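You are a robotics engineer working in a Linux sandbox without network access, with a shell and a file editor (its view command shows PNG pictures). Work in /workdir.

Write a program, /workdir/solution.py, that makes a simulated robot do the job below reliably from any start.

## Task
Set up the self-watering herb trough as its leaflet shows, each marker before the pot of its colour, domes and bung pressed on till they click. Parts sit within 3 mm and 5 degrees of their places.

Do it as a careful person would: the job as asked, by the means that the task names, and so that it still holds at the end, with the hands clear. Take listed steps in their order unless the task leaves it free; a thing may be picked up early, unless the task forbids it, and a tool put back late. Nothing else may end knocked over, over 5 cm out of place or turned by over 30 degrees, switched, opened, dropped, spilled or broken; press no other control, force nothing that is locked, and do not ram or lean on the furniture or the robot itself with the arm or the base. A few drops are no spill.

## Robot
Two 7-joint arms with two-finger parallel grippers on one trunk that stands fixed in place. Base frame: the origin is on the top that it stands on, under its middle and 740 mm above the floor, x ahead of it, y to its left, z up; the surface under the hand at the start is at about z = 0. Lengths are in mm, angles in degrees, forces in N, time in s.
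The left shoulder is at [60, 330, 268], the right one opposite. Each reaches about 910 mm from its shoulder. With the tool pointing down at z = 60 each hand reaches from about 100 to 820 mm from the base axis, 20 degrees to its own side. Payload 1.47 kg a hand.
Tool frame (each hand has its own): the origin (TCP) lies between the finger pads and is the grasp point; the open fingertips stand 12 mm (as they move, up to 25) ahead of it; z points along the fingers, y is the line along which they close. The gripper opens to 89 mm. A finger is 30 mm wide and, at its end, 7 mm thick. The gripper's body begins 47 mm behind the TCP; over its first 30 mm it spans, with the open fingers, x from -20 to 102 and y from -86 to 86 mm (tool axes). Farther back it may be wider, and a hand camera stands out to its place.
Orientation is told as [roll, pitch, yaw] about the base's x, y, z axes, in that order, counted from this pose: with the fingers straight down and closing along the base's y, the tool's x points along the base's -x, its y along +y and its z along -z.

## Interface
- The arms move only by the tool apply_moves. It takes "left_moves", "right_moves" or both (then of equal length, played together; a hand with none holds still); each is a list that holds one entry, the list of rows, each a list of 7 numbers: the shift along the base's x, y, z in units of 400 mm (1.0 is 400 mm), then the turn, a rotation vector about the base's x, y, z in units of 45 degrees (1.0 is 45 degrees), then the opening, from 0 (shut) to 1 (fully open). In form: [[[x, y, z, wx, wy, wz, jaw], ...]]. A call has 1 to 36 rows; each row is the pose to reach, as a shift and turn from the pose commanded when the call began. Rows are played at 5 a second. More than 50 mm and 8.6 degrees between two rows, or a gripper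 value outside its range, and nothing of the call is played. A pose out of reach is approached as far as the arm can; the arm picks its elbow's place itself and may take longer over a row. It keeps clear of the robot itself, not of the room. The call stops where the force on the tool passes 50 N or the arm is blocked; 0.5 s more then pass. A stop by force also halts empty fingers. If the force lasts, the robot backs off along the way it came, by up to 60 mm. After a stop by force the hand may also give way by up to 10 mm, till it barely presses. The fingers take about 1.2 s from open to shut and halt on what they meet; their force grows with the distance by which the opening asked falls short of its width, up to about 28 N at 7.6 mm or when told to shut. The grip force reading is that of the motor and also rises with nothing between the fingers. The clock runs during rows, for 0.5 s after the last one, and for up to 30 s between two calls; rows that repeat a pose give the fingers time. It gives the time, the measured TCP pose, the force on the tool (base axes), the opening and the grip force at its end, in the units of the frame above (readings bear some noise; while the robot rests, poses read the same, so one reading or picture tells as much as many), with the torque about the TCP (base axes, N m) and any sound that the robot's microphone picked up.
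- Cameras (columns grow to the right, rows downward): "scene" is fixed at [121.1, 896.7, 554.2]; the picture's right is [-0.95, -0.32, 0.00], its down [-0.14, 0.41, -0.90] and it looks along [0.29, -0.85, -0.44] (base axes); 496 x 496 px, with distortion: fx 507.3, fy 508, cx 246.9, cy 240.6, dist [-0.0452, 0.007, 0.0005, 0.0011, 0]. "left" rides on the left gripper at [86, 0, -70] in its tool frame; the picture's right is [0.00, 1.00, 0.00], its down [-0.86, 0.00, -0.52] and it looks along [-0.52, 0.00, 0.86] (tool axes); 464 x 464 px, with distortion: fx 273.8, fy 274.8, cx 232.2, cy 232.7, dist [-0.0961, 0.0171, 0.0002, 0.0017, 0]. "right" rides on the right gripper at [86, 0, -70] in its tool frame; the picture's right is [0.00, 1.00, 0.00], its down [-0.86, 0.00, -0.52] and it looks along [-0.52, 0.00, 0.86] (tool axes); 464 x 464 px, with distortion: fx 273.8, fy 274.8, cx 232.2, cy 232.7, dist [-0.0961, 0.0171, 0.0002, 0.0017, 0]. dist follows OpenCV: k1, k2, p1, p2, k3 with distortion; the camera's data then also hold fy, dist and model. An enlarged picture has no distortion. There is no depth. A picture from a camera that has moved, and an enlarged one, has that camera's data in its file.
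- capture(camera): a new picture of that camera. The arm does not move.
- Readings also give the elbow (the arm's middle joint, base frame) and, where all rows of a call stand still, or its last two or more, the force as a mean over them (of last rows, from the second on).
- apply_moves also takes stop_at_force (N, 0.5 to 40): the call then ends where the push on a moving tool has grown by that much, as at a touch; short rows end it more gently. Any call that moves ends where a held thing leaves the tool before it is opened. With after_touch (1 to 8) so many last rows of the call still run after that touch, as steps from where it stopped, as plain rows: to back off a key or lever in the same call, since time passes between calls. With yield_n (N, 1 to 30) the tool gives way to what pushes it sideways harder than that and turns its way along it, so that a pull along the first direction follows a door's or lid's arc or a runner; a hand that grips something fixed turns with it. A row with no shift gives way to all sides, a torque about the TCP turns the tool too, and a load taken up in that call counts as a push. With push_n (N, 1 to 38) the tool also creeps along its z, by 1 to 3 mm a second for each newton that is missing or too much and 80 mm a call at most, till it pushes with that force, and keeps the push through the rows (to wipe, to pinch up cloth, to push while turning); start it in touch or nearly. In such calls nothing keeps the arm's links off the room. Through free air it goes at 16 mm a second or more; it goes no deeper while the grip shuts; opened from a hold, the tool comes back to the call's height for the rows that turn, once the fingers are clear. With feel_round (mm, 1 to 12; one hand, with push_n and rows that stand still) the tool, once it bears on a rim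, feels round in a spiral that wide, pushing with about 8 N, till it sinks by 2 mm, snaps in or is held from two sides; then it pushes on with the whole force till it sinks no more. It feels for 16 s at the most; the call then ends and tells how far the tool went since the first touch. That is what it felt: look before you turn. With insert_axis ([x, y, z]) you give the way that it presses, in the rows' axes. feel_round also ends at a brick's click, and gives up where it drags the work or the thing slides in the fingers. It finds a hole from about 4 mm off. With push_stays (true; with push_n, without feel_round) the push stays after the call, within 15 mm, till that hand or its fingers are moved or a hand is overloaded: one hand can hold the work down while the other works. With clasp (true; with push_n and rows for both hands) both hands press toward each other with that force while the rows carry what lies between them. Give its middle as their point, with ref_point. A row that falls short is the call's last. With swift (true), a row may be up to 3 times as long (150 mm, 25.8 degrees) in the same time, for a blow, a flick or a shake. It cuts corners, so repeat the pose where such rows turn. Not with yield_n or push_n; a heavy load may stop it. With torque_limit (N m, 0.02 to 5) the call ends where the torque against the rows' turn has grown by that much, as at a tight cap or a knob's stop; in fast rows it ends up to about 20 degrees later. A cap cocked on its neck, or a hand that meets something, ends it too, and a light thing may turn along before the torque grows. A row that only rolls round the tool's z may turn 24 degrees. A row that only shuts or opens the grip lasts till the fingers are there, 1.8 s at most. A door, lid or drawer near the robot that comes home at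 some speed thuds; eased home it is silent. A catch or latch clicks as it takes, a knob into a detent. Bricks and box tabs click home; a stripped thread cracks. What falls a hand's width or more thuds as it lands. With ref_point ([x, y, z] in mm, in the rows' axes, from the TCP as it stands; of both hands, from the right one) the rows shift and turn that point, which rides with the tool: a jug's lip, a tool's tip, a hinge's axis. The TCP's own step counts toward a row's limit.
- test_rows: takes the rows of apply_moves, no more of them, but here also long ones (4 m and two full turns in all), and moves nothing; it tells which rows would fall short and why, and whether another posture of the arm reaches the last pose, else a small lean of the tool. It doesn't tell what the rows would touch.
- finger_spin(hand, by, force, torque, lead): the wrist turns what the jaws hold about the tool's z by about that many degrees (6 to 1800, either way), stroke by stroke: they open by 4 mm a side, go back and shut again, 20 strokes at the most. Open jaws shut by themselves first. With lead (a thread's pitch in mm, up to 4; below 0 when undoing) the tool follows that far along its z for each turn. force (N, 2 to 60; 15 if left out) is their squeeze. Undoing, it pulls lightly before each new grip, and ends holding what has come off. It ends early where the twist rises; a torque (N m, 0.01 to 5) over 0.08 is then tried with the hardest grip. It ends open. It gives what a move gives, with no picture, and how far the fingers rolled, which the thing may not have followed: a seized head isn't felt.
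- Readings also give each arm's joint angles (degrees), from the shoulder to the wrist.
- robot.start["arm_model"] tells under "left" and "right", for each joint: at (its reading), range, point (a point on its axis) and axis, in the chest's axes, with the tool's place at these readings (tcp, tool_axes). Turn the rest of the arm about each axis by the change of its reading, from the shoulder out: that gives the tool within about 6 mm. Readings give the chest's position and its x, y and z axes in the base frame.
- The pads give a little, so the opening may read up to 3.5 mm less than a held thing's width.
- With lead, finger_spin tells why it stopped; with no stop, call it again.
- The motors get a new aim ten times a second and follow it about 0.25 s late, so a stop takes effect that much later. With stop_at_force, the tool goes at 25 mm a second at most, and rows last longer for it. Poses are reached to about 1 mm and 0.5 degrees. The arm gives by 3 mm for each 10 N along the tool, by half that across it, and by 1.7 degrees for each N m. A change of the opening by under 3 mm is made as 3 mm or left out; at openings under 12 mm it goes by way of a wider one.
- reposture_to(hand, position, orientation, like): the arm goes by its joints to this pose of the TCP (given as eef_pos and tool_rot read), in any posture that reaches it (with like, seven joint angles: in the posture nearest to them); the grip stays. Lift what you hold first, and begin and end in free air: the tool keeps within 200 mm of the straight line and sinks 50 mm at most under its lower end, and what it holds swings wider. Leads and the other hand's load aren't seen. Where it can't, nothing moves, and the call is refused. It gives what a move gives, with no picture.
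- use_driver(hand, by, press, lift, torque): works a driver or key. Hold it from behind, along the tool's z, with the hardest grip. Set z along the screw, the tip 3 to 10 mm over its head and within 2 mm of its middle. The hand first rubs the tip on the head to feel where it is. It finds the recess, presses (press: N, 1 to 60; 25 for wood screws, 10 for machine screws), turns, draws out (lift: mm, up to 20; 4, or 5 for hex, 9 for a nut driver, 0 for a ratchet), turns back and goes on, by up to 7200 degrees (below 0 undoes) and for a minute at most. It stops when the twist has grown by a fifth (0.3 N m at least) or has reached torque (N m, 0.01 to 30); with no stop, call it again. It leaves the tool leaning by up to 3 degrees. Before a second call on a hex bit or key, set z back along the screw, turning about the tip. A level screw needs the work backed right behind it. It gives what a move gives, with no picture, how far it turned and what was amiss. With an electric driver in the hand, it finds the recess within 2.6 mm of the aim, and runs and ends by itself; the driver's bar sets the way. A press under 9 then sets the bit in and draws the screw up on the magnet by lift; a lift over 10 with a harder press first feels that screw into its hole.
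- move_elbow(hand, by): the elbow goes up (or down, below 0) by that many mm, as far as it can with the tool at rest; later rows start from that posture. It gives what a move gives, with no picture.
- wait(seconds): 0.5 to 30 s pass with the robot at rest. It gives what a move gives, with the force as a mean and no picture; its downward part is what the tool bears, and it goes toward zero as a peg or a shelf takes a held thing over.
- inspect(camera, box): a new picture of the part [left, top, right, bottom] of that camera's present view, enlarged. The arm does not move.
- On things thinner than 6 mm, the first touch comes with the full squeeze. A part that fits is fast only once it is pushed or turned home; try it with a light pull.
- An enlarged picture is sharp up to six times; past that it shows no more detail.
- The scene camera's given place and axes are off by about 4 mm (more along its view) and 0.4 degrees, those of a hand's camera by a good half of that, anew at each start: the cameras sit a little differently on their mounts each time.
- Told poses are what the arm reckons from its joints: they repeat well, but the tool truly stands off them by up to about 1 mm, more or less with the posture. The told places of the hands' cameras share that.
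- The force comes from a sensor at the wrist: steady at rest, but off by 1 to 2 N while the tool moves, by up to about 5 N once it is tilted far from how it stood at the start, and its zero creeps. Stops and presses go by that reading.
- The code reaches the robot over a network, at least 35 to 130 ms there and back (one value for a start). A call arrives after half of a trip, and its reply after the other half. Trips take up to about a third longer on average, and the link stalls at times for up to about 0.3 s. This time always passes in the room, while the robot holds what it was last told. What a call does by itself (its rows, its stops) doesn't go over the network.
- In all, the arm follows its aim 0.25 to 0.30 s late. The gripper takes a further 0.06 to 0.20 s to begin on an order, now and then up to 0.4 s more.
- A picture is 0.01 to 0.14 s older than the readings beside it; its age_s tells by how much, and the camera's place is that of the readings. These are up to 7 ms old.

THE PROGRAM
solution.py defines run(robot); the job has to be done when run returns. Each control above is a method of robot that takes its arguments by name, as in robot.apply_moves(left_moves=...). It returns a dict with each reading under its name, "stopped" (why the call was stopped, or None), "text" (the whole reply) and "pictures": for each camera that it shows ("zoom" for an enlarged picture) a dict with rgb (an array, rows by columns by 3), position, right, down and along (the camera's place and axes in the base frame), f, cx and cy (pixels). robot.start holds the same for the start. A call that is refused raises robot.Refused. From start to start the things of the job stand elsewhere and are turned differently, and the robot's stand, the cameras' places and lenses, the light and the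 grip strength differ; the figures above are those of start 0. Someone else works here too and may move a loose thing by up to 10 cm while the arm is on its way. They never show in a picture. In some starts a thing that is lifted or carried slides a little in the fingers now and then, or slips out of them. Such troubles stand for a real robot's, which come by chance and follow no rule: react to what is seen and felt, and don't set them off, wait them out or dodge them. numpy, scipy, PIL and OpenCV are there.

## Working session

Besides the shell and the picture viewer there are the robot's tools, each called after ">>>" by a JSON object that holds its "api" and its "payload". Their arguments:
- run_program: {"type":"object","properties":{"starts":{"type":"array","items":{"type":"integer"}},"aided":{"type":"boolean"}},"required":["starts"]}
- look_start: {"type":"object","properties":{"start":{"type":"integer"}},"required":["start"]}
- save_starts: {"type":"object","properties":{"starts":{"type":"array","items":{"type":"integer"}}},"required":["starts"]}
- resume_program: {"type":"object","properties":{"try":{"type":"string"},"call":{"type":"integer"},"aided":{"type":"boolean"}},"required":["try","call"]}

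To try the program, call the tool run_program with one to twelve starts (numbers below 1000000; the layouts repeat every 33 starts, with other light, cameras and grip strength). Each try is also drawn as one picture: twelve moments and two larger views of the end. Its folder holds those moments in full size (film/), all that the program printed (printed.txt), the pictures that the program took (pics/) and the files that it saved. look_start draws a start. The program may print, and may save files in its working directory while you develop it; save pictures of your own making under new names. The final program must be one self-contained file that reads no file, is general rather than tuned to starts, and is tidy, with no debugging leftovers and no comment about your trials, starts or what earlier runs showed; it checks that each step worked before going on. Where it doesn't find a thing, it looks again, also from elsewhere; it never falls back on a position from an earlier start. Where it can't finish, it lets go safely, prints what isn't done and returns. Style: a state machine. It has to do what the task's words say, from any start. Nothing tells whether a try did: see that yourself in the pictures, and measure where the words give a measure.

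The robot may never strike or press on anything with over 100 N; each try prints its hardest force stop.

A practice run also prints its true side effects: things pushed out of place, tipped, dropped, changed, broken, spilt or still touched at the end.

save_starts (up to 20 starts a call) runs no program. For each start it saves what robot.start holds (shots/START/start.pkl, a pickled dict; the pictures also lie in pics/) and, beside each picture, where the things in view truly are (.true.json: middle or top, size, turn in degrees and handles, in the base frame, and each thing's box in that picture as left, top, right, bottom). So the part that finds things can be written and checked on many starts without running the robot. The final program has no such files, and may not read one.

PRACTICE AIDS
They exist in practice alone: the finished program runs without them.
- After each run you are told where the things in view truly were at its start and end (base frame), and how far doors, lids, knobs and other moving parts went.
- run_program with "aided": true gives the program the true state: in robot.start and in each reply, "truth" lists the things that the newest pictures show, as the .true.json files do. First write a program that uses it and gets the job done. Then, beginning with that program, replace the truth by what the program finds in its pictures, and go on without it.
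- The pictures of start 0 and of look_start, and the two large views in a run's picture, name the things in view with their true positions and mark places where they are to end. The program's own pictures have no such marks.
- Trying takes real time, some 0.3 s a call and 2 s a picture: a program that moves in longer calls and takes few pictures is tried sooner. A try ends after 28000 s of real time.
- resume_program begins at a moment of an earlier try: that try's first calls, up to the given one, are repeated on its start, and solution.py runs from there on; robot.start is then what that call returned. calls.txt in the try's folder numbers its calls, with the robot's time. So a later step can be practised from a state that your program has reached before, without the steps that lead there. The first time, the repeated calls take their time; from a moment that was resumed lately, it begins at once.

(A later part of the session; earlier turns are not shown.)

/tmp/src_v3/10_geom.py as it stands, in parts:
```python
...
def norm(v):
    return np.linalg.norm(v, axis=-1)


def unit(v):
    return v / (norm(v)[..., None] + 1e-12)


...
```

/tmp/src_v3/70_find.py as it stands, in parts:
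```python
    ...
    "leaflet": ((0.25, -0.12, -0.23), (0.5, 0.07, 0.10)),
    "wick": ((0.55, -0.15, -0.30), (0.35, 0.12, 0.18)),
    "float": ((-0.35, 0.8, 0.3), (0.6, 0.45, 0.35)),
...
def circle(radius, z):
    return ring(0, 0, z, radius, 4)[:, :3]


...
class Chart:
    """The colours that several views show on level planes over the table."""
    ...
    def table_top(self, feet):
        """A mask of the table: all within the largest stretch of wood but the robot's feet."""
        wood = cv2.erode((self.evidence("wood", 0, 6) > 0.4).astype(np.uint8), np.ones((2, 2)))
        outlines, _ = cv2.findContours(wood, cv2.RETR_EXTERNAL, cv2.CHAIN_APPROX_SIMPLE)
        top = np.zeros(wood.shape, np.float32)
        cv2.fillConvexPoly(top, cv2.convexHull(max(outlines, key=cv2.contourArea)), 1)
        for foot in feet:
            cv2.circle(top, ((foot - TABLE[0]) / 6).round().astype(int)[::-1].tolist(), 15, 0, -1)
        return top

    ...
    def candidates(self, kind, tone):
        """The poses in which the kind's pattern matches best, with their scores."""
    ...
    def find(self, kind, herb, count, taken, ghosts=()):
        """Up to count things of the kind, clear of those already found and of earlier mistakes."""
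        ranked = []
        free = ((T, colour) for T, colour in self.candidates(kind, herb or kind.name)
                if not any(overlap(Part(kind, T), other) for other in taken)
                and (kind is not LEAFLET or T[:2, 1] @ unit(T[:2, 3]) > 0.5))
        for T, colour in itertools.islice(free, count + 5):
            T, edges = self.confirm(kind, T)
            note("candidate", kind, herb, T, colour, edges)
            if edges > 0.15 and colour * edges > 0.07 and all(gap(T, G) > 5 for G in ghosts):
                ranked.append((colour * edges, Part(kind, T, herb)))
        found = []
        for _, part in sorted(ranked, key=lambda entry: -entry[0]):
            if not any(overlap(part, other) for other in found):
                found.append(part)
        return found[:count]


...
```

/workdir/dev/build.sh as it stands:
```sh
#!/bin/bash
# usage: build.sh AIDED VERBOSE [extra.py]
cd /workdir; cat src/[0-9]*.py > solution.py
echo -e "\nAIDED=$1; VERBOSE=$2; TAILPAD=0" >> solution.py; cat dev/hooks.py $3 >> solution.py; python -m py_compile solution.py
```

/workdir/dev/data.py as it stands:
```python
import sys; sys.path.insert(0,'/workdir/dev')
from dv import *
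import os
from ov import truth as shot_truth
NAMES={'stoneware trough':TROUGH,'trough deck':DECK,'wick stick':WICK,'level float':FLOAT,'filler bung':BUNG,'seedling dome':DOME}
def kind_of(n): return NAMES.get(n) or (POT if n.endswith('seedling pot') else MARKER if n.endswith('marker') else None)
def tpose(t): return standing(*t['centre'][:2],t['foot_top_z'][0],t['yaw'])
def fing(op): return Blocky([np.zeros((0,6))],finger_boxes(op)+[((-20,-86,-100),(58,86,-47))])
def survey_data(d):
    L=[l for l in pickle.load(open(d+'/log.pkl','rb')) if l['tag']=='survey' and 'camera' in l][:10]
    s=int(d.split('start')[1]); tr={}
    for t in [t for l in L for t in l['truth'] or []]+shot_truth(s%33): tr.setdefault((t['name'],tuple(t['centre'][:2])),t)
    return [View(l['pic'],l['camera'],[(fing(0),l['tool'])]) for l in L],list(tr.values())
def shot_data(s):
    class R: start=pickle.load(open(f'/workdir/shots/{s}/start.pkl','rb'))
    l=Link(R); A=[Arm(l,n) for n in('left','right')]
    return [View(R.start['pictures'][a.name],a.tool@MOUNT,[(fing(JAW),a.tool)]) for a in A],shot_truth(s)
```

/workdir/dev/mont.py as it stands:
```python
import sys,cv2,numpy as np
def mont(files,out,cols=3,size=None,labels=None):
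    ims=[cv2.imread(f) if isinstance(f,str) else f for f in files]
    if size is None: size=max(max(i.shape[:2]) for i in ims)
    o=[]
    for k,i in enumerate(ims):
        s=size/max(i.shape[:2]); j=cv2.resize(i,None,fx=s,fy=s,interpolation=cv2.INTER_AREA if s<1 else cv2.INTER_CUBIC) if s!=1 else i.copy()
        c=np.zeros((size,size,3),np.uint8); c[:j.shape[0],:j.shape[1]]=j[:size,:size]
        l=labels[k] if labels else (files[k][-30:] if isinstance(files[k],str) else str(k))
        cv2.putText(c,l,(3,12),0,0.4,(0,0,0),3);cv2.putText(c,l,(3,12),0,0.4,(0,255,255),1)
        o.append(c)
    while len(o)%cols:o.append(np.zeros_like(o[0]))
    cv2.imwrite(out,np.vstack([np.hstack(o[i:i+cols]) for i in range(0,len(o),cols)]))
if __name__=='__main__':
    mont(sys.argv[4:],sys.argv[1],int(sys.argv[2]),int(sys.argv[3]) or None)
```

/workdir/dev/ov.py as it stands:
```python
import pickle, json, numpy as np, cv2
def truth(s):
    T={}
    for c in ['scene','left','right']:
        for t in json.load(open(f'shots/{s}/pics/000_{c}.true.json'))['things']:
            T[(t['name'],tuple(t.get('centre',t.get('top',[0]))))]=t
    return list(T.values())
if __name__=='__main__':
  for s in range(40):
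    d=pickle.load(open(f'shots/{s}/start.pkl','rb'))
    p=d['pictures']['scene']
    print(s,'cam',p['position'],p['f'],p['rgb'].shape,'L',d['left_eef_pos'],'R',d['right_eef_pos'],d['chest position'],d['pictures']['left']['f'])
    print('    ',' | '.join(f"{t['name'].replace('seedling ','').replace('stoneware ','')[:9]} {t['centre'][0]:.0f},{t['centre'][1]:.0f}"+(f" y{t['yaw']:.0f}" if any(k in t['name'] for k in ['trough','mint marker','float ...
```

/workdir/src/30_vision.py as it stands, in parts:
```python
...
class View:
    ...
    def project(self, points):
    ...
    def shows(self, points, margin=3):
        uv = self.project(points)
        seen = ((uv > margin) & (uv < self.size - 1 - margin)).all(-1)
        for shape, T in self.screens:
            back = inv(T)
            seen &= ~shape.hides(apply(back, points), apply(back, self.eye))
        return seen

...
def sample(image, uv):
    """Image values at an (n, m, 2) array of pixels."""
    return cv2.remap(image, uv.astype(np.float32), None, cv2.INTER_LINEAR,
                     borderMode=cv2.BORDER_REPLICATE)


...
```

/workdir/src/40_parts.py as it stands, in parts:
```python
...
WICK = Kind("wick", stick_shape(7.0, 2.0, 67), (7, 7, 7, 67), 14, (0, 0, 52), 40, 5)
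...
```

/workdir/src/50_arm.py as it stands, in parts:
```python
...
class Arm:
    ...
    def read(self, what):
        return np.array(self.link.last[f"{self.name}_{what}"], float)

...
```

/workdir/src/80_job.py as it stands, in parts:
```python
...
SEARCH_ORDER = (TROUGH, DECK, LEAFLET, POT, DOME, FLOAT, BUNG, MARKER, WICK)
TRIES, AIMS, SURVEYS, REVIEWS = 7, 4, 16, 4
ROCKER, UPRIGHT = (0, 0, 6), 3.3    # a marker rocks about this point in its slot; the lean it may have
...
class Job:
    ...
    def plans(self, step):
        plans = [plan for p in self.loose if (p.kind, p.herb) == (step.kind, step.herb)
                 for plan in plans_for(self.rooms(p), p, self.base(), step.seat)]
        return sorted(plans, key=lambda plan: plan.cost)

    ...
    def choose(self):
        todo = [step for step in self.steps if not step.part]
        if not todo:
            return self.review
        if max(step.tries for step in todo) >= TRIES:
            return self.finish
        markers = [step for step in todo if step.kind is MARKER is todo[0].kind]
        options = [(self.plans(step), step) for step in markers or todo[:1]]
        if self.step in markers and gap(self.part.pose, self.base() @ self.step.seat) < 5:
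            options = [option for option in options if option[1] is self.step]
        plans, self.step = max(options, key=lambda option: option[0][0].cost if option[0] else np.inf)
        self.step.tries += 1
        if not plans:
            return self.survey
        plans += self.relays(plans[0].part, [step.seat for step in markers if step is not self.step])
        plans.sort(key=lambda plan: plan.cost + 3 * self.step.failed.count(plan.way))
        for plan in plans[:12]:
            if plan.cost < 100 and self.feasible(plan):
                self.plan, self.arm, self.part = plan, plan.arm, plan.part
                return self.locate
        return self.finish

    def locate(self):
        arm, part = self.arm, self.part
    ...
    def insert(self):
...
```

View /tmp/a.png

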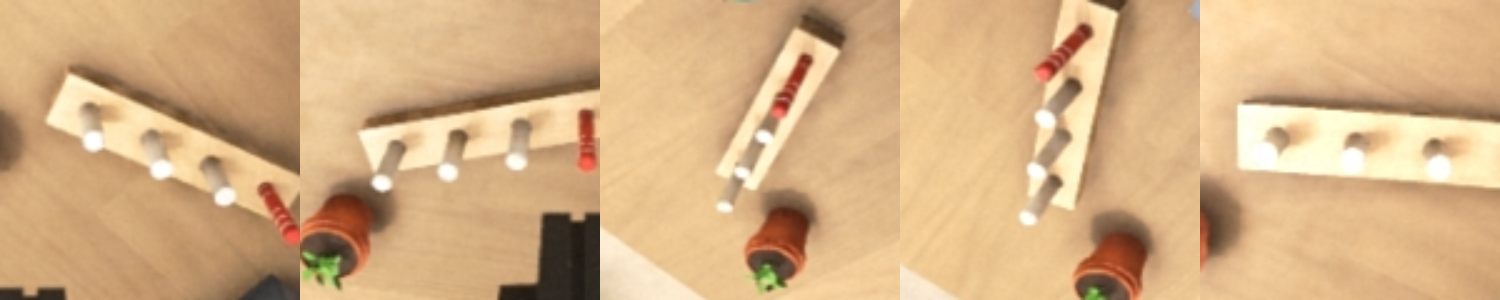

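```bash
cd /workdir; cat > /tmp/w.py <<'E'
import sys; sys.path.insert(0,'/workdir/dev')
import dv
from data import *
import glob
for run in sorted(glob.glob('/workdir/runs/016_*')+glob.glob('/workdir/runs/014_*')+['/workdir/runs/021_start114']):
  V,tr=survey_data(run)
  if len(V)<10: continue
  ch=Chart(V,np.array([(60,330),(60,-330),(0,0)]))
  W={tuple(np.round(np.array(t['centre'][:2])/10)):t for t in tr if 'wick' in t['name']}
  top=[];out=[]
  for t in list(W.values())[:3]:
    c=np.array([*t['centre'][:2],72.])
    for v,tones in zip(V,ch.tones):
        if v.shows(c[None])[0] and unit(v.eye-c)[2]>.6:
            top.append(sample(tones,v.project(c+circle(2,0))[None])[0].mean(0)); out.append(np.median(sample(tones,v.project(c+circle(17,0))[None])[0],0))
  top=np.array(top);out=np.array(out)
  cands=ch.candidates(WICK,'wick')
  print(run[-9:],np.median(top,0),top.std(0),'out',np.median(out,0),[round(float(max([c for T,c in cands if norm(T[:2,3]-t['centre'][:2])<8] or [0])),2) for t in list(W.values())[:3]])
E
python /tmp/w.py
```

```text
4_start34 [ 0.66 -0.18 -0.37] [0.06 0.01 0.04] out [ 0.27 -0.04 -0.02] [0.75, 0.77, 0.84]
4_start35 [ 0.55 -0.15 -0.3 ] [0.04 0.01 0.02] out [ 0.08 -0.    0.  ] [0.9, 0.93, 0.92]
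4_start37 [ 0.54 -0.15 -0.3 ] [0.07 0.01 0.03] out [ 0.11 -0.01 -0.  ] [0.93, 0.92, 0.91]
4_start38 [ 0.56 -0.15 -0.34] [0.05 0.01 0.02] out [ 0.03 -0.02 -0.01] [0.91, 0.89, 0.93]
4_start39 [ 0.54 -0.14 -0.29] [0.08 0.01 0.02] out [ 0.11 -0.01 -0.  ] [0.89, 0.92, 0.94]
4_start40 [ 0.5  -0.1  -0.27] [0.08 0.02 0.01] out [ 0.17 -0.03 -0.03] [0.74, 0.8, 0.86]
_start101 [ 0.58 -0.16 -0.35] [0.11 0.01 0.03] out [ 0.15 -0.01 -0.  ] [0.84, 0.89, 0.89]
_start103 [ 0.56 -0.17 -0.33] [0.07 0.01 0.03] out [ 0.15 -0.01 -0.01] [0.93, 0.9, 0.86]
_start104 [ 0.63 -0.15 -0.3 ] [0.04 0.01 0.02] out [-0.01  0.    0.  ] [0.94, 0.93, 0.93]
_start105 [ 0.51 -0.11 -0.24] [0.07 0.01 0.03] out [-0.03  0.    0.01] [0.79, 0.82, 0.91]
_start106 [ 0.51 -0.13 -0.3 ] [0.03 0.   0.02] out [ 0.03 -0.01 -0.01] [0.89, 0.89, 0.92]
_start108 [ 0.57 -0.22 -0.32] [0.02 0.04 0.02] out [ 0.11 -0.01 -0.  ] [0.84, 0.84, 0.88]
_start110 [ 0.55 -0.14 -0.24] [0.06 0.02 0.03] out [ 0.05 -0.01  0.  ] [0.89, 0.9, 0.9]
_start111 [ 0.71 -0.15 -0.34] [0.04 0.01 0.05] out [ 0.28 -0.03 -0.02] [0.77, 0.86, 0.9]
_start112 [ 0.72 -0.18 -0.39] [0.08 0.01 0.03] out [ 0.32 -0.05 -0.04] [0.64, 0.68, 0.82]
_start113 [ 0.55 -0.16 -0.31] [0.05 0.01 0.02] out [ 0.   -0.   -0.01] [0.92, 0.94, 0.93]
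_start114 [ 0.68 -0.21 -0.37] [0.07 0.02 0.04] out [ 0.33 -0.03 -0.02] [0.43, 0.43, 0.52]
_start115 [ 0.53 -0.2  -0.39] [0.1  0.03 0.05] out [ 0.01 -0.   -0.  ] [0.72, 0.61, 0.54]
_start114 [ 0.67 -0.21 -0.36] [0.1  0.03 0.06] out [ 0.33 -0.04 -0.02] [0.45, 0.43, 0.54]
```

```bash
cd /workdir; sed -i 's/"wick": ((0.55, -0.15, -0.30), (0.35, 0.12, 0.18)),/"wick": ((0.58, -0.16, -0.33), (0.35, 0.12, 0.15)),/; s/itertools.islice(free, count + 5)/itertools.islice(free, 3 * count + 3)/; s/\[::-1\].tolist(), 15, 0, -1)/[::-1].tolist(), 17, 0, -1)/' src/70_find.py; python /tmp/w.py | cut -d']' -f4-| tr '\n' ' '; python dev/findtest.py runs/016_start11[45] runs/016_start104 runs/021_start114 2>&1 | grep -v "^[a-v]"| cut -c1-250
```

```text
 [0.85, 0.86, 0.89]  [0.93, 0.94, 0.91]  [0.91, 0.92, 0.93]  [0.93, 0.92, 0.92]  [0.86, 0.94, 0.92]  [0.66, 0.75, 0.75]  [0.9, 0.94, 0.91]  [0.91, 0.94, 0.93]  [0.93, 0.93, 0.92]  [0.66, 0.65, 0.83]  [0.86, 0.9, 0.92]  [0.9, 0.87, 0.9]  [0.84, 0.82, 0.82]  [0.87, 0.91, 0.89]  [0.77, 0.82, 0.91]  [0.91, 0.94, 0.92]  [0.59, 0.6, 0.73]  [0.79, 0.71, 0.61]  [0.57, 0.6, 0.74] 016_start114 6.4 17 leaflet? [(array([596., 124.]), -90)] [0.54 0.74 0.44 0.39]
016_start115 6.0 17 leaflet? [(array([ 650., -211.]), -90)] [0.49 0.94 0.27 0.4 ]
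016_start104 6.6 17 leaflet? [(array([644.,  -2.]), -90)] [0.43 0.51 0.49 0.41]
021_start114 6.3 17 leaflet? [(array([596., 123.]), -90)] [0.54 0.75 0.43 0.48]
wick          true colour 0.57/0.72 edges 0.39/0.44 prod 0.24 err 0.9/2.2 | false 0.61x0.17@tart104[647. 553.] 0.29x0.31@tart104[ 591. -237.]
```

```bash
cd /workdir; python - <<'E'
s=open('src/80_job.py').read()
s=s.replace("""                return self.locate
        return self.finish
""","""                return self.locate
        self.ghosts.append(plans[0].part)
        return self.survey
""")
open('src/80_job.py','w').write(s)
E
sed -i 's/^TRIES, AIMS, SURVEYS, REVIEWS = 7, 4, 16, 4/TRIES, AIMS, SURVEYS, REVIEWS = 7, 4, 16, 4/' src/80_job.py
echo "
SURVEYS=4" > /tmp/x2.py; dev/build.sh 1 0 /tmp/x2.py
```

```text
(no output)
```

>>> {"api": "run_program", "payload": {"starts": [108,114,116,117,118,119,120,121,122,123,124,125], "aided": true}}

```text
start 108: the program ran to its end; ended at 714 s after 405 calls; force stops 0; side effects: none; picture: runs/022_start108/film.png
truly, at the start (base frame, mm): stoneware trough middle [256.0, 88.0, 27.0], turned -113.0 degrees; trough deck middle [465.0, 53.0, 10.0], turned -97.0 degrees; wick stick middle [205.0, 476.0, 39.0], turned -88.0 degrees; basil seedling pot middle [262.0, 585.0, 38.0], turned -115.0 degrees; basil marker middle [237.0, -366.0, 29.0], turned -98.0 degrees; wick stick middle [207.0, 426.0, 39.0], turned -88.0 degrees; mint seedling pot middle [476.0, 326.0, 38.0], turned -166.0 degrees; mint marker middle [259.0, -207.0, 29.0], turned -98.0 degrees; wick stick middle [208.0, 376.0, 39.0], turned -88.0 degrees; thyme seedling pot middle [308.0, 355.0, 38.0], turned -90.0 degrees; thyme marker middle [248.0, -287.0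, 29.0], turned -98.0 degrees; level float middle [210.0, 326.0, 48.0], turned -88.0 degrees; seedling dome middle [394.0, -274.0, 32.0], turned -107.0 degrees; seedling dome middle [441.0, -160.0, 32.0], turned -45.0 degrees; seedling dome middle [521.0, -271.0, 32.0], turned -36.0 degrees; filler bung middle [114.0, -161.0, 11.0], turned 96.0 degrees
truly, at the end (base frame, mm): stoneware trough middle [257.0, 87.0, 27.0], turned -112.0 degrees; trough deck middle [258.0, 87.0, 50.0], turned -112.0 degrees; wick stick middle [309.0, 176.0, 42.0], turned -169.0 degrees; basil seedling pot middle [309.0, 175.0, 86.0], turned 162.0 degrees; basil marker middle [260.0, 196.0, 72.0], turned 68.0 degrees; wick stick middle [280.0, 104.0, 42.0], turned 174.0 degrees; mint seedling pot middle [280.0, 103.0, 86.0], turned 113.0 degrees; mint marker middle [231.0, 124.0, 72.0], turned 68.0 degrees; wick stick middle [250.0, 32.0, 42.0], turned -155.0 degrees; thyme seedling pot middle [250.0, 31.0, 86.0], turned -172.0 degrees; thyme marker middle [201.0, 52.0, 72.0], turned 67.0 degrees; level float middle [238.0, -32.0, 51.0], turned -144.0 degrees; seedling dome middle [309.0, 175.0, 128.0], turned -55.0 degrees; seedling dome middle [280.0, 103.0, 128.0], turned -8.0 degrees; seedling dome middle [250.0, 31.0, 128.0], turned 32.0 degrees; filler bung middle [195.0, -13.0, 51.0], turned 14.0 degrees
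The herb trough is set up.
|de |wi |wi |wi |fl |bu feel insert>check_grip check_grip>carry |bpo |mpo |tpo |bma |tma |mma slide6/1 lean2/2 |do [fell short] |do [fell short] |do lean3/2 real 737

start 114: the program ran to its end; ended at 884 s after 506 calls; force stops 0; side effects: none; picture: runs/022_start114/film.png
truly, at the start (base frame, mm): stoneware trough middle [262.0, 132.0, 27.0], turned -85.0 degrees; trough deck middle [430.0, 125.0, 10.0], turned -90.0 degrees; wick stick middle [301.0, 514.0, 39.0], turned -69.0 degrees; basil seedling pot middle [211.0, 559.0, 38.0], turned 164.0 degrees; basil marker middle [205.0, -247.0, 29.0], turned -92.0 degrees; wick stick middle [318.0, 468.0, 39.0], turned -69.0 degrees; mint seedling pot middle [451.0, 333.0, 38.0], turned -90.0 degrees; mint marker middle [211.0, -87.0, 29.0], turned -92.0 degrees; wick stick middle [336.0, 421.0, 39.0], turned -69.0 degrees; thyme seedling pot middle [73.0, 132.0, 38.0], turned -76.0 degrees; thyme marker middle [208.0, -167.0, 29.0], turned -92.0 degrees; level float middle [354.0, 374.0, 48.0], turned -69.0 degrees; seedling dome middle [52.0, -184.0, 32.0], turned -125.0 degrees; seedling dome middle [538.0, -243.0, 32.0], turned 174.0 degrees; seedling dome middle [382.0, -287.0, 32.0], turned -159.0 degrees; filler bung middle [151.0, -39.0, 11.0], turned 171.0 degrees
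truly, at the end (base frame, mm): stoneware trough middle [262.0, 132.0, 27.0], turned -85.0 degrees; trough deck middle [262.0, 133.0, 50.0], turned -85.0 degrees; basil seedling pot middle [268.0, 235.0, 86.0], turned 77.0 degrees; basil marker middle [213.0, 231.0, 72.0], turned 97.0 degrees; mint seedling pot middle [274.0, 156.0, 86.0], turned -176.0 degrees; mint marker middle [212.0, -87.0, 29.0], turned -92.0 degrees; thyme seedling pot middle [282.0, 79.0, 86.0], turned -56.0 degrees; thyme marker middle [243.0, 75.0, 71.0], turned 94.0 degrees; level float middle [299.0, 18.0, 51.0], turned -139.0 degrees; seedling dome middle [52.0, -184.0, 32.0], turned -125.0 degrees; seedling dome middle [538.0, -243.0, 32.0], turned 174.0 degrees; seedling dome middle [382.0, -287.0, 32.0], turned -159.0 degrees; filler bung middle [251.0, 15.0, 51.0], turned 160.0 degrees; wick block middle [327.0, 444.0, 11.0], turned -69.0 degrees
Not done: mint marker, thyme marker, dome, dome, dome
|de |wi |wi |wi |fl |bu [fell short] |bpo |mpo |tpo |bma lean5/6 verify>choose |bma |tma feel verify>survey incomplete incomplete choose>survey incomplete incomplete choose>survey incomplete incomplete choose>survey incomplete incomplete survey>finish real 856

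start 116: the program ran to its end; ended at 776 s after 457 calls; force stops 0; side effects: none; picture: runs/022_start116/film.png
truly, at the start (base frame, mm): stoneware trough middle [327.0, 52.0, 27.0], turned -94.0 degrees; trough deck middle [480.0, 25.0, 10.0], turned -90.0 degrees; basil seedling pot middle [69.0, 97.0, 38.0], turned 139.0 degrees; basil marker middle [248.0, -371.0, 29.0], turned -94.0 degrees; mint seedling pot middle [440.0, 322.0, 38.0], turned -26.0 degrees; mint marker middle [259.0, -212.0, 29.0], turned -94.0 degrees; wick stick middle [296.0, 331.0, 39.0], turned -92.0 degrees; thyme seedling pot middle [301.0, 554.0, 38.0], turned -32.0 degrees; thyme marker middle [253.0, -291.0, 29.0], turned -94.0 degrees; level float middle [294.0, 281.0, 48.0], turned -92.0 degrees; seedling dome middle [374.0, -366.0, 32.0], turned -15.0 degrees; seedling dome middle [344.0, -165.0, 32.0], turned -107.0 degrees; seedling dome middle [91.0, -218.0, 32.0], turned -143.0 degrees; filler bung middle [211.0, -45.0, 11.0], turned -36.0 degrees; wick block middle [296.0, 356.0, 11.0], turned -92.0 degrees; herb trough leaflet middle [647.0, 66.0, 133.0], turned -90.0 degrees
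truly, at the end (base frame, mm): stoneware trough middle [327.0, 52.0, 27.0], turned -94.0 degrees; trough deck middle [328.0, 52.0, 50.0], turned -94.0 degrees; basil seedling pot middle [349.0, 152.0, 86.0], turned 89.0 degrees; basil marker middle [310.0, 154.0, 71.0], turned 86.0 degrees; mint seedling pot middle [345.0, 74.0, 86.0], turned -90.0 degrees; mint marker middle [259.0, -212.0, 29.0], turned -94.0 degrees; thyme seedling pot middle [339.0, -4.0, 86.0], turned -141.0 degrees; thyme marker middle [254.0, -291.0, 29.0], turned -94.0 degrees; level float middle [347.0, -68.0, 51.0], turned -127.0 degrees; seedling dome middle [374.0, -366.0, 32.0], turned -15.0 degrees; seedling dome middle [344.0, -165.0, 32.0], turned -107.0 degrees; seedling dome middle [91.0, -218.0, 32.0], turned -143.0 degrees; filler bung middle [300.0, -63.0, 51.0], turned -56.0 degrees
Not done: basil marker, mint marker, thyme marker, dome, dome, dome
|de |wi |wi slide5/0 |wi |fl |bu [fell short] |bpo |mpo |tpo |bma feel verify>survey incomplete incomplete choose>survey incomplete incomplete choose>survey incomplete incomplete choose>survey incomplete incomplete survey>finish real 742

start 117: the program ran to its end; ended at 1128 s after 653 calls; force stops 0; side effects: none; picture: runs/022_start117/film.png
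truly, at the start (base frame, mm): stoneware trough middle [246.0, 217.0, 27.0], turned -89.0 degrees; trough deck middle [385.0, 342.0, 10.0], turned 87.0 degrees; wick stick middle [224.0, 597.0, 39.0], turned -87.0 degrees; basil seedling pot middle [460.0, 632.0, 38.0], turned 33.0 degrees; basil marker middle [138.0, -212.0, 29.0], turned -105.0 degrees; wick stick middle [226.0, 547.0, 39.0], turned -87.0 degrees; mint seedling pot middle [294.0, 725.0, 38.0], turned 27.0 degrees; mint marker middle [179.0, -58.0, 29.0], turned -105.0 degrees; wick stick middle [229.0, 497.0, 39.0], turned -87.0 degrees; thyme seedling pot middle [53.0, 553.0, 38.0], turned -6.0 degrees; thyme marker middle [158.0, -135.0, 29.0], turned -105.0 degrees; level float middle [231.0, 447.0, 48.0], turned -87.0 degrees; seedling dome middle [35.0, 110.0, 32.0], turned -2.0 degrees; seedling dome middle [393.0, 116.0, 32.0], turned 150.0 degrees; seedling dome middle [346.0, 8.0, 32.0], turned 171.0 degrees; filler bung middle [362.0, -274.0, 11.0], turned 94.0 degrees
truly, at the end (base frame, mm): stoneware trough middle [246.0, 217.0, 27.0], turned -89.0 degrees; trough deck middle [247.0, 218.0, 50.0], turned -89.0 degrees; basil seedling pot middle [259.0, 321.0, 86.0], turned 7.0 degrees; basil marker middle [207.0, 320.0, 72.0], turned -89.0 degrees; mint seedling pot middle [260.0, 241.0, 86.0], turned -87.0 degrees; mint marker middle [207.0, 241.0, 72.0], turned -89.0 degrees; thyme seedling pot middle [262.0, 163.0, 86.0], turned -155.0 degrees; thyme marker middle [208.0, 163.0, 72.0], turned 90.0 degrees; level float middle [275.0, 100.0, 51.0], turned -169.0 degrees; seedling dome middle [262.0, 163.0, 128.0], turned -13.0 degrees; seedling dome middle [259.0, 321.0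, 128.0], turned -179.0 degrees; seedling dome middle [260.0, 241.0, 128.0], turned -174.0 degrees; filler bung middle [228.0, 102.0, 51.0], turned 80.0 degrees; lacewing loft middle [271.0, -765.0, 42.0], turned -90.0 degrees; wick block middle [227.0, 522.0, 11.0], turned -87.0 degrees; bee hotel leaflet middle [596.0, -755.0, 133.0], turned -90.0 degrees
Not done: basil marker
|de |wi |wi |wi |fl |bu [fell short] |bpo |mpo |tpo |bma(c6) lean2/3 |mma |tma lean6/6 verify>choose |tma lean6/6 verify>choose |tma lean6/6 verify>choose |tma |do |do feel |do lean5/6 lean6/6 review>choose choose>survey incomplete incomplete choose>survey incomplete incomplete choose>survey incomplete incomplete choose>survey incomplete incomplete survey>finish real 1190

start 118: the program ran to its end; ended at 599 s after 371 calls; force stops 0; side effects: none; picture: runs/022_start118/film.png
truly, at the start (base frame, mm): stoneware trough middle [304.0, -200.0, 27.0], turned -93.0 degrees; trough deck middle [450.0, -200.0, 10.0], turned 86.0 degrees; wick stick middle [269.0, 163.0, 39.0], turned -87.0 degrees; basil seedling pot middle [402.0, 47.0, 38.0], turned -162.0 degrees; basil marker middle [279.0, -578.0, 29.0], turned -102.0 degrees; wick stick middle [272.0, 114.0, 39.0], turned -87.0 degrees; mint seedling pot middle [390.0, 142.0, 38.0], turned -164.0 degrees; mint marker middle [311.0, -421.0, 29.0], turned -102.0 degrees; wick stick middle [275.0, 64.0, 39.0], turned -87.0 degrees; thyme marker middle [295.0, -500.0, 29.0], turned -102.0 degrees; level float middle [278.0, 14.0, 48.0], turned -87.0 degrees; seedling dome middle [574.0, -540.0, 32.0], turned 112.0 degrees; seedling dome middle [167.0, -397.0, 32.0], turned 106.0 degrees; seedling dome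 middle [403.0, -436.0, 32.0], turned 107.0 degrees; filler bung middle [385.0, -557.0, 11.0], turned -83.0 degrees; herb trough leaflet middle [646.0, -225.0, 133.0], turned -90.0 degrees
truly, at the end (base frame, mm): stoneware trough middle [304.0, -200.0, 27.0], turned -93.0 degrees; trough deck middle [305.0, -201.0, 50.0], turned -93.0 degrees; wick stick middle [325.0, -99.0, 42.0], turned -104.0 degrees; basil seedling pot middle [325.0, -99.0, 86.0], turned -165.0 degrees; basil marker middle [271.0, -97.0, 72.0], turned 87.0 degrees; wick stick middle [316.0, -256.0, 42.0], turned -133.0 degrees; mint seedling pot middle [321.0, -179.0, 86.0], turned -166.0 degrees; mint marker middle [267.0, -175.0, 72.0], turned 88.0 degrees; wick stick middle [320.0, -178.0, 42.0], turned -120.0 degrees; thyme seedling pot middle [317.0, -255.0, 86.0], turned -26.0 degrees; thyme marker middle [263.0, -253.0, 72.0], turned -93.0 degrees; level float middle [327.0, -320.0, 51.0], turned -149.0 degrees; seedling dome middle [321.0, -179.0, 128.0], turned 154.0 degrees; seedling dome middle [317.0, -255.0, 128.0], turned 148.0 degrees; seedling dome middle [325.0, -99.0, 128.0], turned 165.0 degrees; filler bung middle [279.0, -316.0, 51.0], turned -56.0 degrees
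The herb trough is set up.
|de |wi |wi |wi feel |fl |bu feel [fell short] |bpo |mpo |tpo |tma |mma |bma |do [fell short] |do |do real 650

start 119: the program ran to its end; ended at 940 s after 499 calls; force stops 0; side effects: none; picture: runs/022_start119/film.png
truly, at the start (base frame, mm): stoneware trough middle [162.0, 44.0, 27.0], turned -87.0 degrees; trough deck middle [375.0, 0.0, 10.0], turned 56.0 degrees; wick stick middle [265.0, 350.0, 39.0], turned -90.0 degrees; basil seedling pot middle [394.0, 424.0, 38.0], turned -115.0 degrees; basil marker middle [290.0, -474.0, 29.0], turned -96.0 degrees; wick stick middle [265.0, 300.0, 39.0], turned -90.0 degrees; mint seedling pot middle [533.0, 277.0, 38.0], turned 128.0 degrees; mint marker middle [305.0, -315.0, 29.0], turned -96.0 degrees; wick stick middle [265.0, 250.0, 39.0], turned -90.0 degrees; thyme seedling pot middle [420.0, 214.0, 38.0], turned 97.0 degrees; thyme marker middle [298.0, -394.0, 29.0], turned -96.0 degrees; level float middle [265.0, 200.0, 48.0], turned -90.0 degrees; seedling dome middle [401.0, -233.0, 32.0], turned -29.0 degrees; seedling dome middle [160.0, -231.0, 32.0], turned -33.0 degrees; seedling dome middle [475.0, -374.0, 32.0], turned 122.0 degrees; filler bung middle [441.0, -461.0, 11.0], turned 21.0 degrees
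truly, at the end (base frame, mm): stoneware trough middle [162.0, 42.0, 27.0], turned -87.0 degrees; trough deck middle [162.0, 42.0, 50.0], turned -87.0 degrees; wick stick middle [171.0, 145.0, 42.0], turned -147.0 degrees; basil seedling pot middle [170.0, 144.0, 86.0], turned 173.0 degrees; basil marker middle [116.0, 142.0, 72.0], turned 93.0 degrees; wick stick middle [179.0, -11.0, 42.0], turned -147.0 degrees; mint seedling pot middle [175.0, 66.0, 86.0], turned 56.0 degrees; mint marker middle [121.0, 63.0, 72.0], turned 93.0 degrees; wick stick middle [175.0, 67.0, 42.0], turned -101.0 degrees; thyme seedling pot middle [179.0, -12.0, 86.0], turned 40.0 degrees; thyme marker middle [125.0, -14.0, 72.0], turned -87.0 degrees; level float middle [195.0, -74.0, 51.0], turned -132.0 degrees; seedling dome middle [170.0, 144.0, 128.0], turned -27.0 degrees; seedling dome middle [179.0, -12.0, 128.0], turned 0.0 degrees; seedling dome middle [175.0, 66.0, 128.0], turned -163.0 degrees; filler bung middle [148.0, -75.0, 51.0], turned -6.0 degrees
The herb trough is set up.
|de |wi |wi |wi |fl |bu feel [fell short] |bpo |mpo |tpo |bma lean6/6 verify>choose |bma take>straighten lean3/3 |tma |mma lean6/6 verify>choose |mma lean6/6 verify>choose |mma slide6/1 |do |do [fell short] |do lean6/6 lean7/6 lean8/2 review>choose |bma take>straighten real 954

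start 120: the program ran to its end; ended at 769 s after 443 calls; force stops 0; side effects: none; picture: runs/022_start120/film.png
truly, at the start (base frame, mm): stoneware trough middle [270.0, -71.0, 27.0], turned -89.0 degrees; trough deck middle [429.0, -119.0, 10.0], turned -90.0 degrees; wick stick middle [135.0, 206.0, 39.0], turned -115.0 degrees; basil seedling pot middle [518.0, 213.0, 38.0], turned -23.0 degrees; basil marker middle [176.0, -517.0, 29.0], turned -114.0 degrees; wick stick middle [115.0, 160.0, 39.0], turned -115.0 degrees; mint seedling pot middle [262.0, 409.0, 38.0], turned -42.0 degrees; mint marker middle [242.0, -371.0, 29.0], turned -114.0 degrees; wick stick middle [94.0, 115.0, 39.0], turned -115.0 degrees; thyme seedling pot middle [249.0, 213.0, 38.0], turned 115.0 degrees; thyme marker middle [209.0, -444.0, 29.0], turned -114.0 degrees; level float middle [73.0, 69.0, 48.0], turned -115.0 degrees; seedling dome middle [357.0, -600.0, 32.0], turned -153.0 degrees; seedling dome middle [328.0, -318.0, 32.0], turned 97.0 degrees; seedling dome middle [470.0, -372.0, 32.0], turned -68.0 degrees; filler bung middle [105.0, -207.0, 11.0], turned 36.0 degrees
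truly, at the end (base frame, mm): stoneware trough middle [271.0, -72.0, 27.0], turned -89.0 degrees; trough deck middle [271.0, -72.0, 50.0], turned -89.0 degrees; basil seedling pot middle [284.0, 30.0, 86.0], turned -171.0 degrees; basil marker middle [229.0, 28.0, 72.0], turned -89.0 degrees; wick stick middle [285.0, -48.0, 42.0], turned -99.0 degrees; mint seedling pot middle [285.0, -48.0, 86.0], turned -115.0 degrees; mint marker middle [232.0, -49.0, 72.0], turned -89.0 degrees; wick stick middle [283.0, 30.0, 42.0], turned -99.0 degrees; thyme seedling pot middle [287.0, -125.0, 86.0], turned 87.0 degrees; thyme marker middle [233.0, -127.0, 72.0], turned 91.0 degrees; level float middle [301.0, -190.0, 51.0], turned -159.0 degrees; seedling dome middle [285.0, -48.0, 128.0], turned -58.0 degrees; seedling dome middle [284.0, 30.0, 128.0], turned 160.0 degrees; seedling dome middle [287.0, -125.0, 128.0], turned -22.0 degrees; filler bung middle [253.0, -189.0, 51.0], turned -36.0 degrees; label block middle [209.0, -444.0, 9.0], turned -114.0 degrees
The herb trough is set up.
|de |wi |wi |wi |fl |bu feel [fell short] |bpo |mpo |tpo |bma feel lean6/6 verify>choose |bma |mma lean5/6 verify>choose |mma lean2/2 |tma |do [fell short] |do [fell short] |do real 841

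start 121: the program ran to its end; ended at 659 s after 404 calls; force stops 0; side effects: none; picture: runs/022_start121/film.png
truly, at the start (base frame, mm): stoneware trough middle [334.0, -235.0, 27.0], turned -90.0 degrees; trough deck middle [471.0, -240.0, 10.0], turned -92.0 degrees; wick stick middle [190.0, 131.0, 39.0], turned -118.0 degrees; basil seedling pot middle [355.0, 84.0, 38.0], turned -106.0 degrees; basil marker middle [281.0, -623.0, 29.0], turned -95.0 degrees; wick stick middle [167.0, 86.0, 39.0], turned -118.0 degrees; mint seedling pot middle [441.0, 277.0, 38.0], turned 74.0 degrees; mint marker middle [295.0, -463.0, 29.0], turned -95.0 degrees; wick stick middle [143.0, 42.0, 39.0], turned -118.0 degrees; thyme seedling pot middle [152.0, -234.0, 38.0], turned 166.0 degrees; thyme marker middle [288.0, -543.0, 29.0], turned -95.0 degrees; seedling dome middle [425.0, -517.0, 32.0], turned 65.0 degrees; seedling dome middle [185.0, -383.0, 32.0], turned 18.0 degrees; seedling dome middle [157.0, -504.0, 32.0], turned 84.0 degrees; filler bung middle [290.0, -728.0, 11.0], turned 59.0 degrees; herb trough leaflet middle [646.0, -225.0, 133.0], turned -90.0 degrees
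truly, at the end (base frame, mm): stoneware trough middle [334.0, -235.0, 27.0], turned -90.0 degrees; trough deck middle [335.0, -234.0, 50.0], turned -90.0 degrees; basil seedling pot middle [351.0, -131.0, 86.0], turned -150.0 degrees; basil marker middle [296.0, -131.0, 72.0], turned 90.0 degrees; mint seedling pot middle [349.0, -210.0, 86.0], turned 29.0 degrees; mint marker middle [296.0, -209.0, 72.0], turned 90.0 degrees; thyme seedling pot middle [349.0, -288.0, 86.0], turned 60.0 degrees; thyme marker middle [295.0, -288.0, 72.0], turned -91.0 degrees; level float middle [360.0, -352.0, 51.0], turned 168.0 degrees; seedling dome middle [351.0, -131.0, 128.0], turned 125.0 degrees; seedling dome middle [349.0, -288.0, 128.0], turned 67.0 degrees; seedling dome middle [349.0, -210.0, 128.0], turned 174.0 degrees; filler bung middle [313.0, -350.0, 51.0], turned 119.0 degrees; label block middle [289.0, -543.0, 9.0], turned -95.0 degrees
The herb trough is set up.
|de |wi |wi |wi |fl |bu |bpo [stopped in row 4 (right hand): the held thing left the tool;] lift>check_grip check_grip>back_off back_off>survey |bpo |mpo |tpo |tma |mma lean2/2 |bma |do [fell short] |do |do [fell short] real 693

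start 122: the program ran to its end; ended at 675 s after 414 calls; force stops 0; side effects: none; picture: runs/022_start122/film.png
truly, at the start (base frame, mm): stoneware trough middle [320.0, -205.0, 27.0], turned -96.0 degrees; trough deck middle [467.0, -235.0, 10.0], turned -92.0 degrees; wick stick middle [263.0, 162.0, 39.0], turned -88.0 degrees; basil seedling pot middle [126.0, -43.0, 38.0], turned 164.0 degrees; basil marker middle [237.0, -631.0, 29.0], turned -94.0 degrees; wick stick middle [265.0, 112.0, 39.0], turned -88.0 degrees; mint seedling pot middle [455.0, 131.0, 38.0], turned 168.0 degrees; mint marker middle [249.0, -472.0, 29.0], turned -94.0 degrees; wick stick middle [266.0, 62.0, 39.0], turned -88.0 degrees; thyme seedling pot middle [357.0, 158.0, 38.0], turned -50.0 degrees; thyme marker middle [243.0, -551.0, 29.0], turned -94.0 degrees; level float middle [268.0, 12.0, 48.0], turned -88.0 degrees; seedling dome middle [351.0, -450.0, 32.0], turned -53.0 degrees; seedling dome middle [622.0, -509.0, 32.0], turned -89.0 degrees; seedling dome middle [384.0, -591.0, 32.0], turned 171.0 degrees; filler bung middle [140.0, -489.0, 11.0], turned 66.0 degrees
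truly, at the end (base frame, mm): stoneware trough middle [320.0, -205.0, 27.0], turned -96.0 degrees; trough deck middle [320.0, -204.0, 50.0], turned -95.0 degrees; wick stick middle [344.0, -105.0, 42.0], turned -94.0 degrees; basil seedling pot middle [345.0, -104.0, 86.0], turned 129.0 degrees; basil marker middle [290.0, -99.0, 72.0], turned -95.0 degrees; wick stick middle [330.0, -260.0, 42.0], turned -139.0 degrees; mint seedling pot middle [338.0, -181.0, 86.0], turned 178.0 degrees; mint marker middle [283.0, -177.0, 72.0], turned -96.0 degrees; wick stick middle [337.0, -182.0, 42.0], turned -126.0 degrees; thyme seedling pot middle [330.0, -259.0, 86.0], turned -56.0 degrees; thyme marker middle [276.0, -254.0, 72.0], turned -95.0 degrees; level float middle [336.0, -324.0, 51.0], turned -154.0 degrees; seedling dome middle [345.0, -104.0, 128.0], turned 1.0 degrees; seedling dome middle [330.0, -259.0, 128.0], turned -4.0 degrees; seedling dome middle [338.0, -181.0, 128.0], turned -119.0 degrees; filler bung middle [288.0, -318.0, 51.0], turned 135.0 degrees
The herb trough is set up.
|de |wi |wi |wi |fl |bu |bpo |mpo |tpo |tma |mma lean5/6 verify>choose |mma |bma lean6/6 verify>choose |bma |do [fell short] |do [fell short] |do [fell short] real 722

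start 123: the program ran to its end; ended at 1053 s after 626 calls; force stops 0; side effects: none; picture: runs/022_start123/film.png
truly, at the start (base frame, mm): stoneware trough middle [285.0, -232.0, 27.0], turned -91.0 degrees; trough deck middle [445.0, -190.0, 10.0], turned -100.0 degrees; wick stick middle [152.0, 112.0, 39.0], turned -63.0 degrees; basil seedling pot middle [492.0, 138.0, 38.0], turned 28.0 degrees; basil marker middle [172.0, -610.0, 29.0], turned -68.0 degrees; wick stick middle [175.0, 68.0, 39.0], turned -63.0 degrees; mint seedling pot middle [472.0, 277.0, 38.0], turned 32.0 degrees; mint marker middle [111.0, -462.0, 29.0], turned -68.0 degrees; wick stick middle [197.0, 23.0, 39.0], turned -63.0 degrees; thyme seedling pot middle [332.0, 62.0, 38.0], turned -131.0 degrees; thyme marker middle [141.0, -536.0, 29.0], turned -68.0 degrees; level float middle [220.0, -22.0, 48.0], turned -63.0 degrees; seedling dome middle [510.0, -683.0, 32.0], turned -120.0 degrees; seedling dome middle [292.0, -585.0, 32.0], turned -89.0 degrees; seedling dome middle [368.0, -490.0, 32.0], turned 158.0 degrees; filler bung middle [466.0, -398.0, 11.0], turned 4.0 degrees
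truly, at the end (base frame, mm): stoneware trough middle [286.0, -233.0, 27.0], turned -91.0 degrees; trough deck middle [285.0, -232.0, 50.0], turned -91.0 degrees; basil seedling pot middle [301.0, -130.0, 86.0], turned -3.0 degrees; basil marker middle [246.0, -129.0, 72.0], turned 90.0 degrees; mint seedling pot middle [300.0, -207.0, 86.0], turned -28.0 degrees; mint marker middle [246.0, -207.0, 72.0], turned -91.0 degrees; thyme seedling pot middle [299.0, -285.0, 86.0], turned -132.0 degrees; thyme marker middle [246.0, -285.0, 72.0], turned -91.0 degrees; level float middle [311.0, -350.0, 51.0], turned -124.0 degrees; seedling dome middle [299.0, -285.0, 128.0], turned -61.0 degrees; seedling dome middle [301.0, -130.0, 128.0], turned 1.0 degrees; seedling dome middle [300.0, -207.0, 128.0], turned -139.0 degrees; filler bung middle [263.0, -347.0, 51.0], turned 64.0 degrees; label block middle [141.0, -536.0, 9.0], turned -68.0 degrees
Not done: thyme marker
|de |wi |wi |wi |fl |bu feel |bpo locate>survey |bpo |mpo |tpo |mma(c6) [fell short] feel lean5/2 verify>choose |mma slide7/1 |tma |bma feel lean6/6 verify>choose |bma lean5/5 verify>choose |bma |do [fell short] |do slide4/1 [fell short] |do [fell short] lean6/6 lean5/6 review>choose choose>survey incomplete incomplete choose>survey incomplete incomplete choose>survey incomplete incomplete survey>finish real 1124

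start 124: the program ran to its end; ended at 1104 s after 639 calls; force stops 0; side effects: none; picture: runs/022_start124/film.png
truly, at the start (base frame, mm): stoneware trough middle [273.0, -33.0, 27.0], turned -97.0 degrees; trough deck middle [431.0, 60.0, 10.0], turned 88.0 degrees; wick stick middle [307.0, 341.0, 39.0], turned -101.0 degrees; basil seedling pot middle [172.0, 182.0, 38.0], turned -152.0 degrees; basil marker middle [277.0, -419.0, 29.0], turned -95.0 degrees; wick stick middle [298.0, 292.0, 39.0], turned -101.0 degrees; mint seedling pot middle [183.0, 411.0, 38.0], turned -2.0 degrees; mint marker middle [290.0, -259.0, 29.0], turned -95.0 degrees; wick stick middle [288.0, 243.0, 39.0], turned -101.0 degrees; thyme seedling pot middle [487.0, 300.0, 38.0], turned 118.0 degrees; thyme marker middle [284.0, -339.0, 29.0], turned -95.0 degrees; level float middle [278.0, 194.0, 48.0], turned -101.0 degrees; seedling dome middle [430.0, -301.0, 32.0], turned 104.0 degrees; seedling dome middle [456.0, -473.0, 32.0], turned -8.0 degrees; seedling dome middle [313.0, -551.0, 32.0], turned -145.0 degrees; filler bung middle [197.0, -300.0, 11.0], turned 73.0 degrees
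truly, at the end (base frame, mm): stoneware trough middle [273.0, -34.0, 27.0], turned -97.0 degrees; trough deck middle [273.0, -33.0, 50.0], turned -97.0 degrees; basil seedling pot middle [299.0, 66.0, 86.0], turned -143.0 degrees; basil marker middle [246.0, 72.0, 72.0], turned -97.0 degrees; mint seedling pot middle [290.0, -11.0, 86.0], turned -99.0 degrees; mint marker middle [237.0, -4.0, 72.0], turned -97.0 degrees; thyme seedling pot middle [281.0, -90.0, 86.0], turned 51.0 degrees; thyme marker middle [227.0, -82.0, 72.0], turned 83.0 degrees; level float middle [286.0, -154.0, 51.0], turned -137.0 degrees; seedling dome middle [290.0, -11.0, 128.0], turned 156.0 degrees; seedling dome middle [520.0, -492.0, 27.0], turned 138.0 degrees; seedling dome middle [299.0, 66.0, 128.0], turned -47.0 degrees; filler bung middle [238.0, -146.0, 51.0], turned 81.0 degrees
Not done: dome
|de |wi |wi |wi |fl |bu verify>choose |bu feel |bpo |mpo |tpo |tma |bma lean6/6 verify>choose |bma |mma lean6/6 verify>choose |mma |do [fell short] |do [fell short] |do [stopped in row 4 (right hand): the held thing left the tool;] lift>check_grip check_grip>back_off back_off>survey LYING(seedling dome,[520.0, -492.0, 27.0],115) incomplete incomplete choose>survey incomplete incomplete choose>survey incomplete incomplete choose>survey incomplete incomplete survey>finish real 1079

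start 125: the program ran to its end; ended at 806 s after 459 calls; force stops 0; side effects: none; picture: runs/022_start125/film.png
truly, at the start (base frame, mm): stoneware trough middle [333.0, -152.0, 27.0], turned -90.0 degrees; trough deck middle [480.0, -125.0, 10.0], turned -90.0 degrees; wick stick middle [195.0, 213.0, 39.0], turned -59.0 degrees; basil seedling pot middle [409.0, 142.0, 38.0], turned -87.0 degrees; basil marker middle [155.0, -522.0, 29.0], turned -106.0 degrees; wick stick middle [221.0, 170.0, 39.0], turned -59.0 degrees; mint seedling pot middle [470.0, 305.0, 38.0], turned 148.0 degrees; mint marker middle [199.0, -368.0, 29.0], turned -106.0 degrees; wick stick middle [247.0, 128.0, 39.0], turned -59.0 degrees; thyme seedling pot middle [362.0, 374.0, 38.0], turned -121.0 degrees; thyme marker middle [177.0, -445.0, 29.0], turned -106.0 degrees; level float middle [273.0, 85.0, 48.0], turned -59.0 degrees; seedling dome middle [176.0, -182.0, 32.0], turned -89.0 degrees; seedling dome middle [598.0, -424.0, 32.0], turned 91.0 degrees; seedling dome middle [408.0, -590.0, 32.0], turned 3.0 degrees; filler bung middle [308.0, -434.0, 11.0], turned -127.0 degrees
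truly, at the end (base frame, mm): stoneware trough middle [333.0, -152.0, 27.0], turned -90.0 degrees; trough deck middle [334.0, -152.0, 50.0], turned -90.0 degrees; basil seedling pot middle [349.0, -50.0, 86.0], turned -118.0 degrees; basil marker middle [295.0, -50.0, 72.0], turned 90.0 degrees; mint seedling pot middle [347.0, -129.0, 86.0], turned 87.0 degrees; mint marker middle [294.0, -128.0, 72.0], turned 90.0 degrees; wick stick middle [348.0, -51.0, 42.0], turned -74.0 degrees; thyme seedling pot middle [347.0, -206.0, 86.0], turned 163.0 degrees; thyme marker middle [293.0, -207.0, 72.0], turned -90.0 degrees; level float middle [359.0, -271.0, 51.0], turned -104.0 degrees; seedling dome middle [347.0, -206.0, 128.0], turned -104.0 degrees; seedling dome middle [347.0, -129.0, 128.0], turned 138.0 degrees; seedling dome middle [349.0, -50.0, 128.0], turned 79.0 degrees; filler bung middle [312.0, -268.0, 51.0], turned -98.0 degrees
The herb trough is set up.
|de |wi |wi |wi |fl |bu feel |bpo |mpo |tpo |tma lean5/6 verify>choose |tma lean6/6 verify>choose |tma lean6/6 verify>choose |tma |mma |bma |do |do [fell short] |do [fell short] real 841
```

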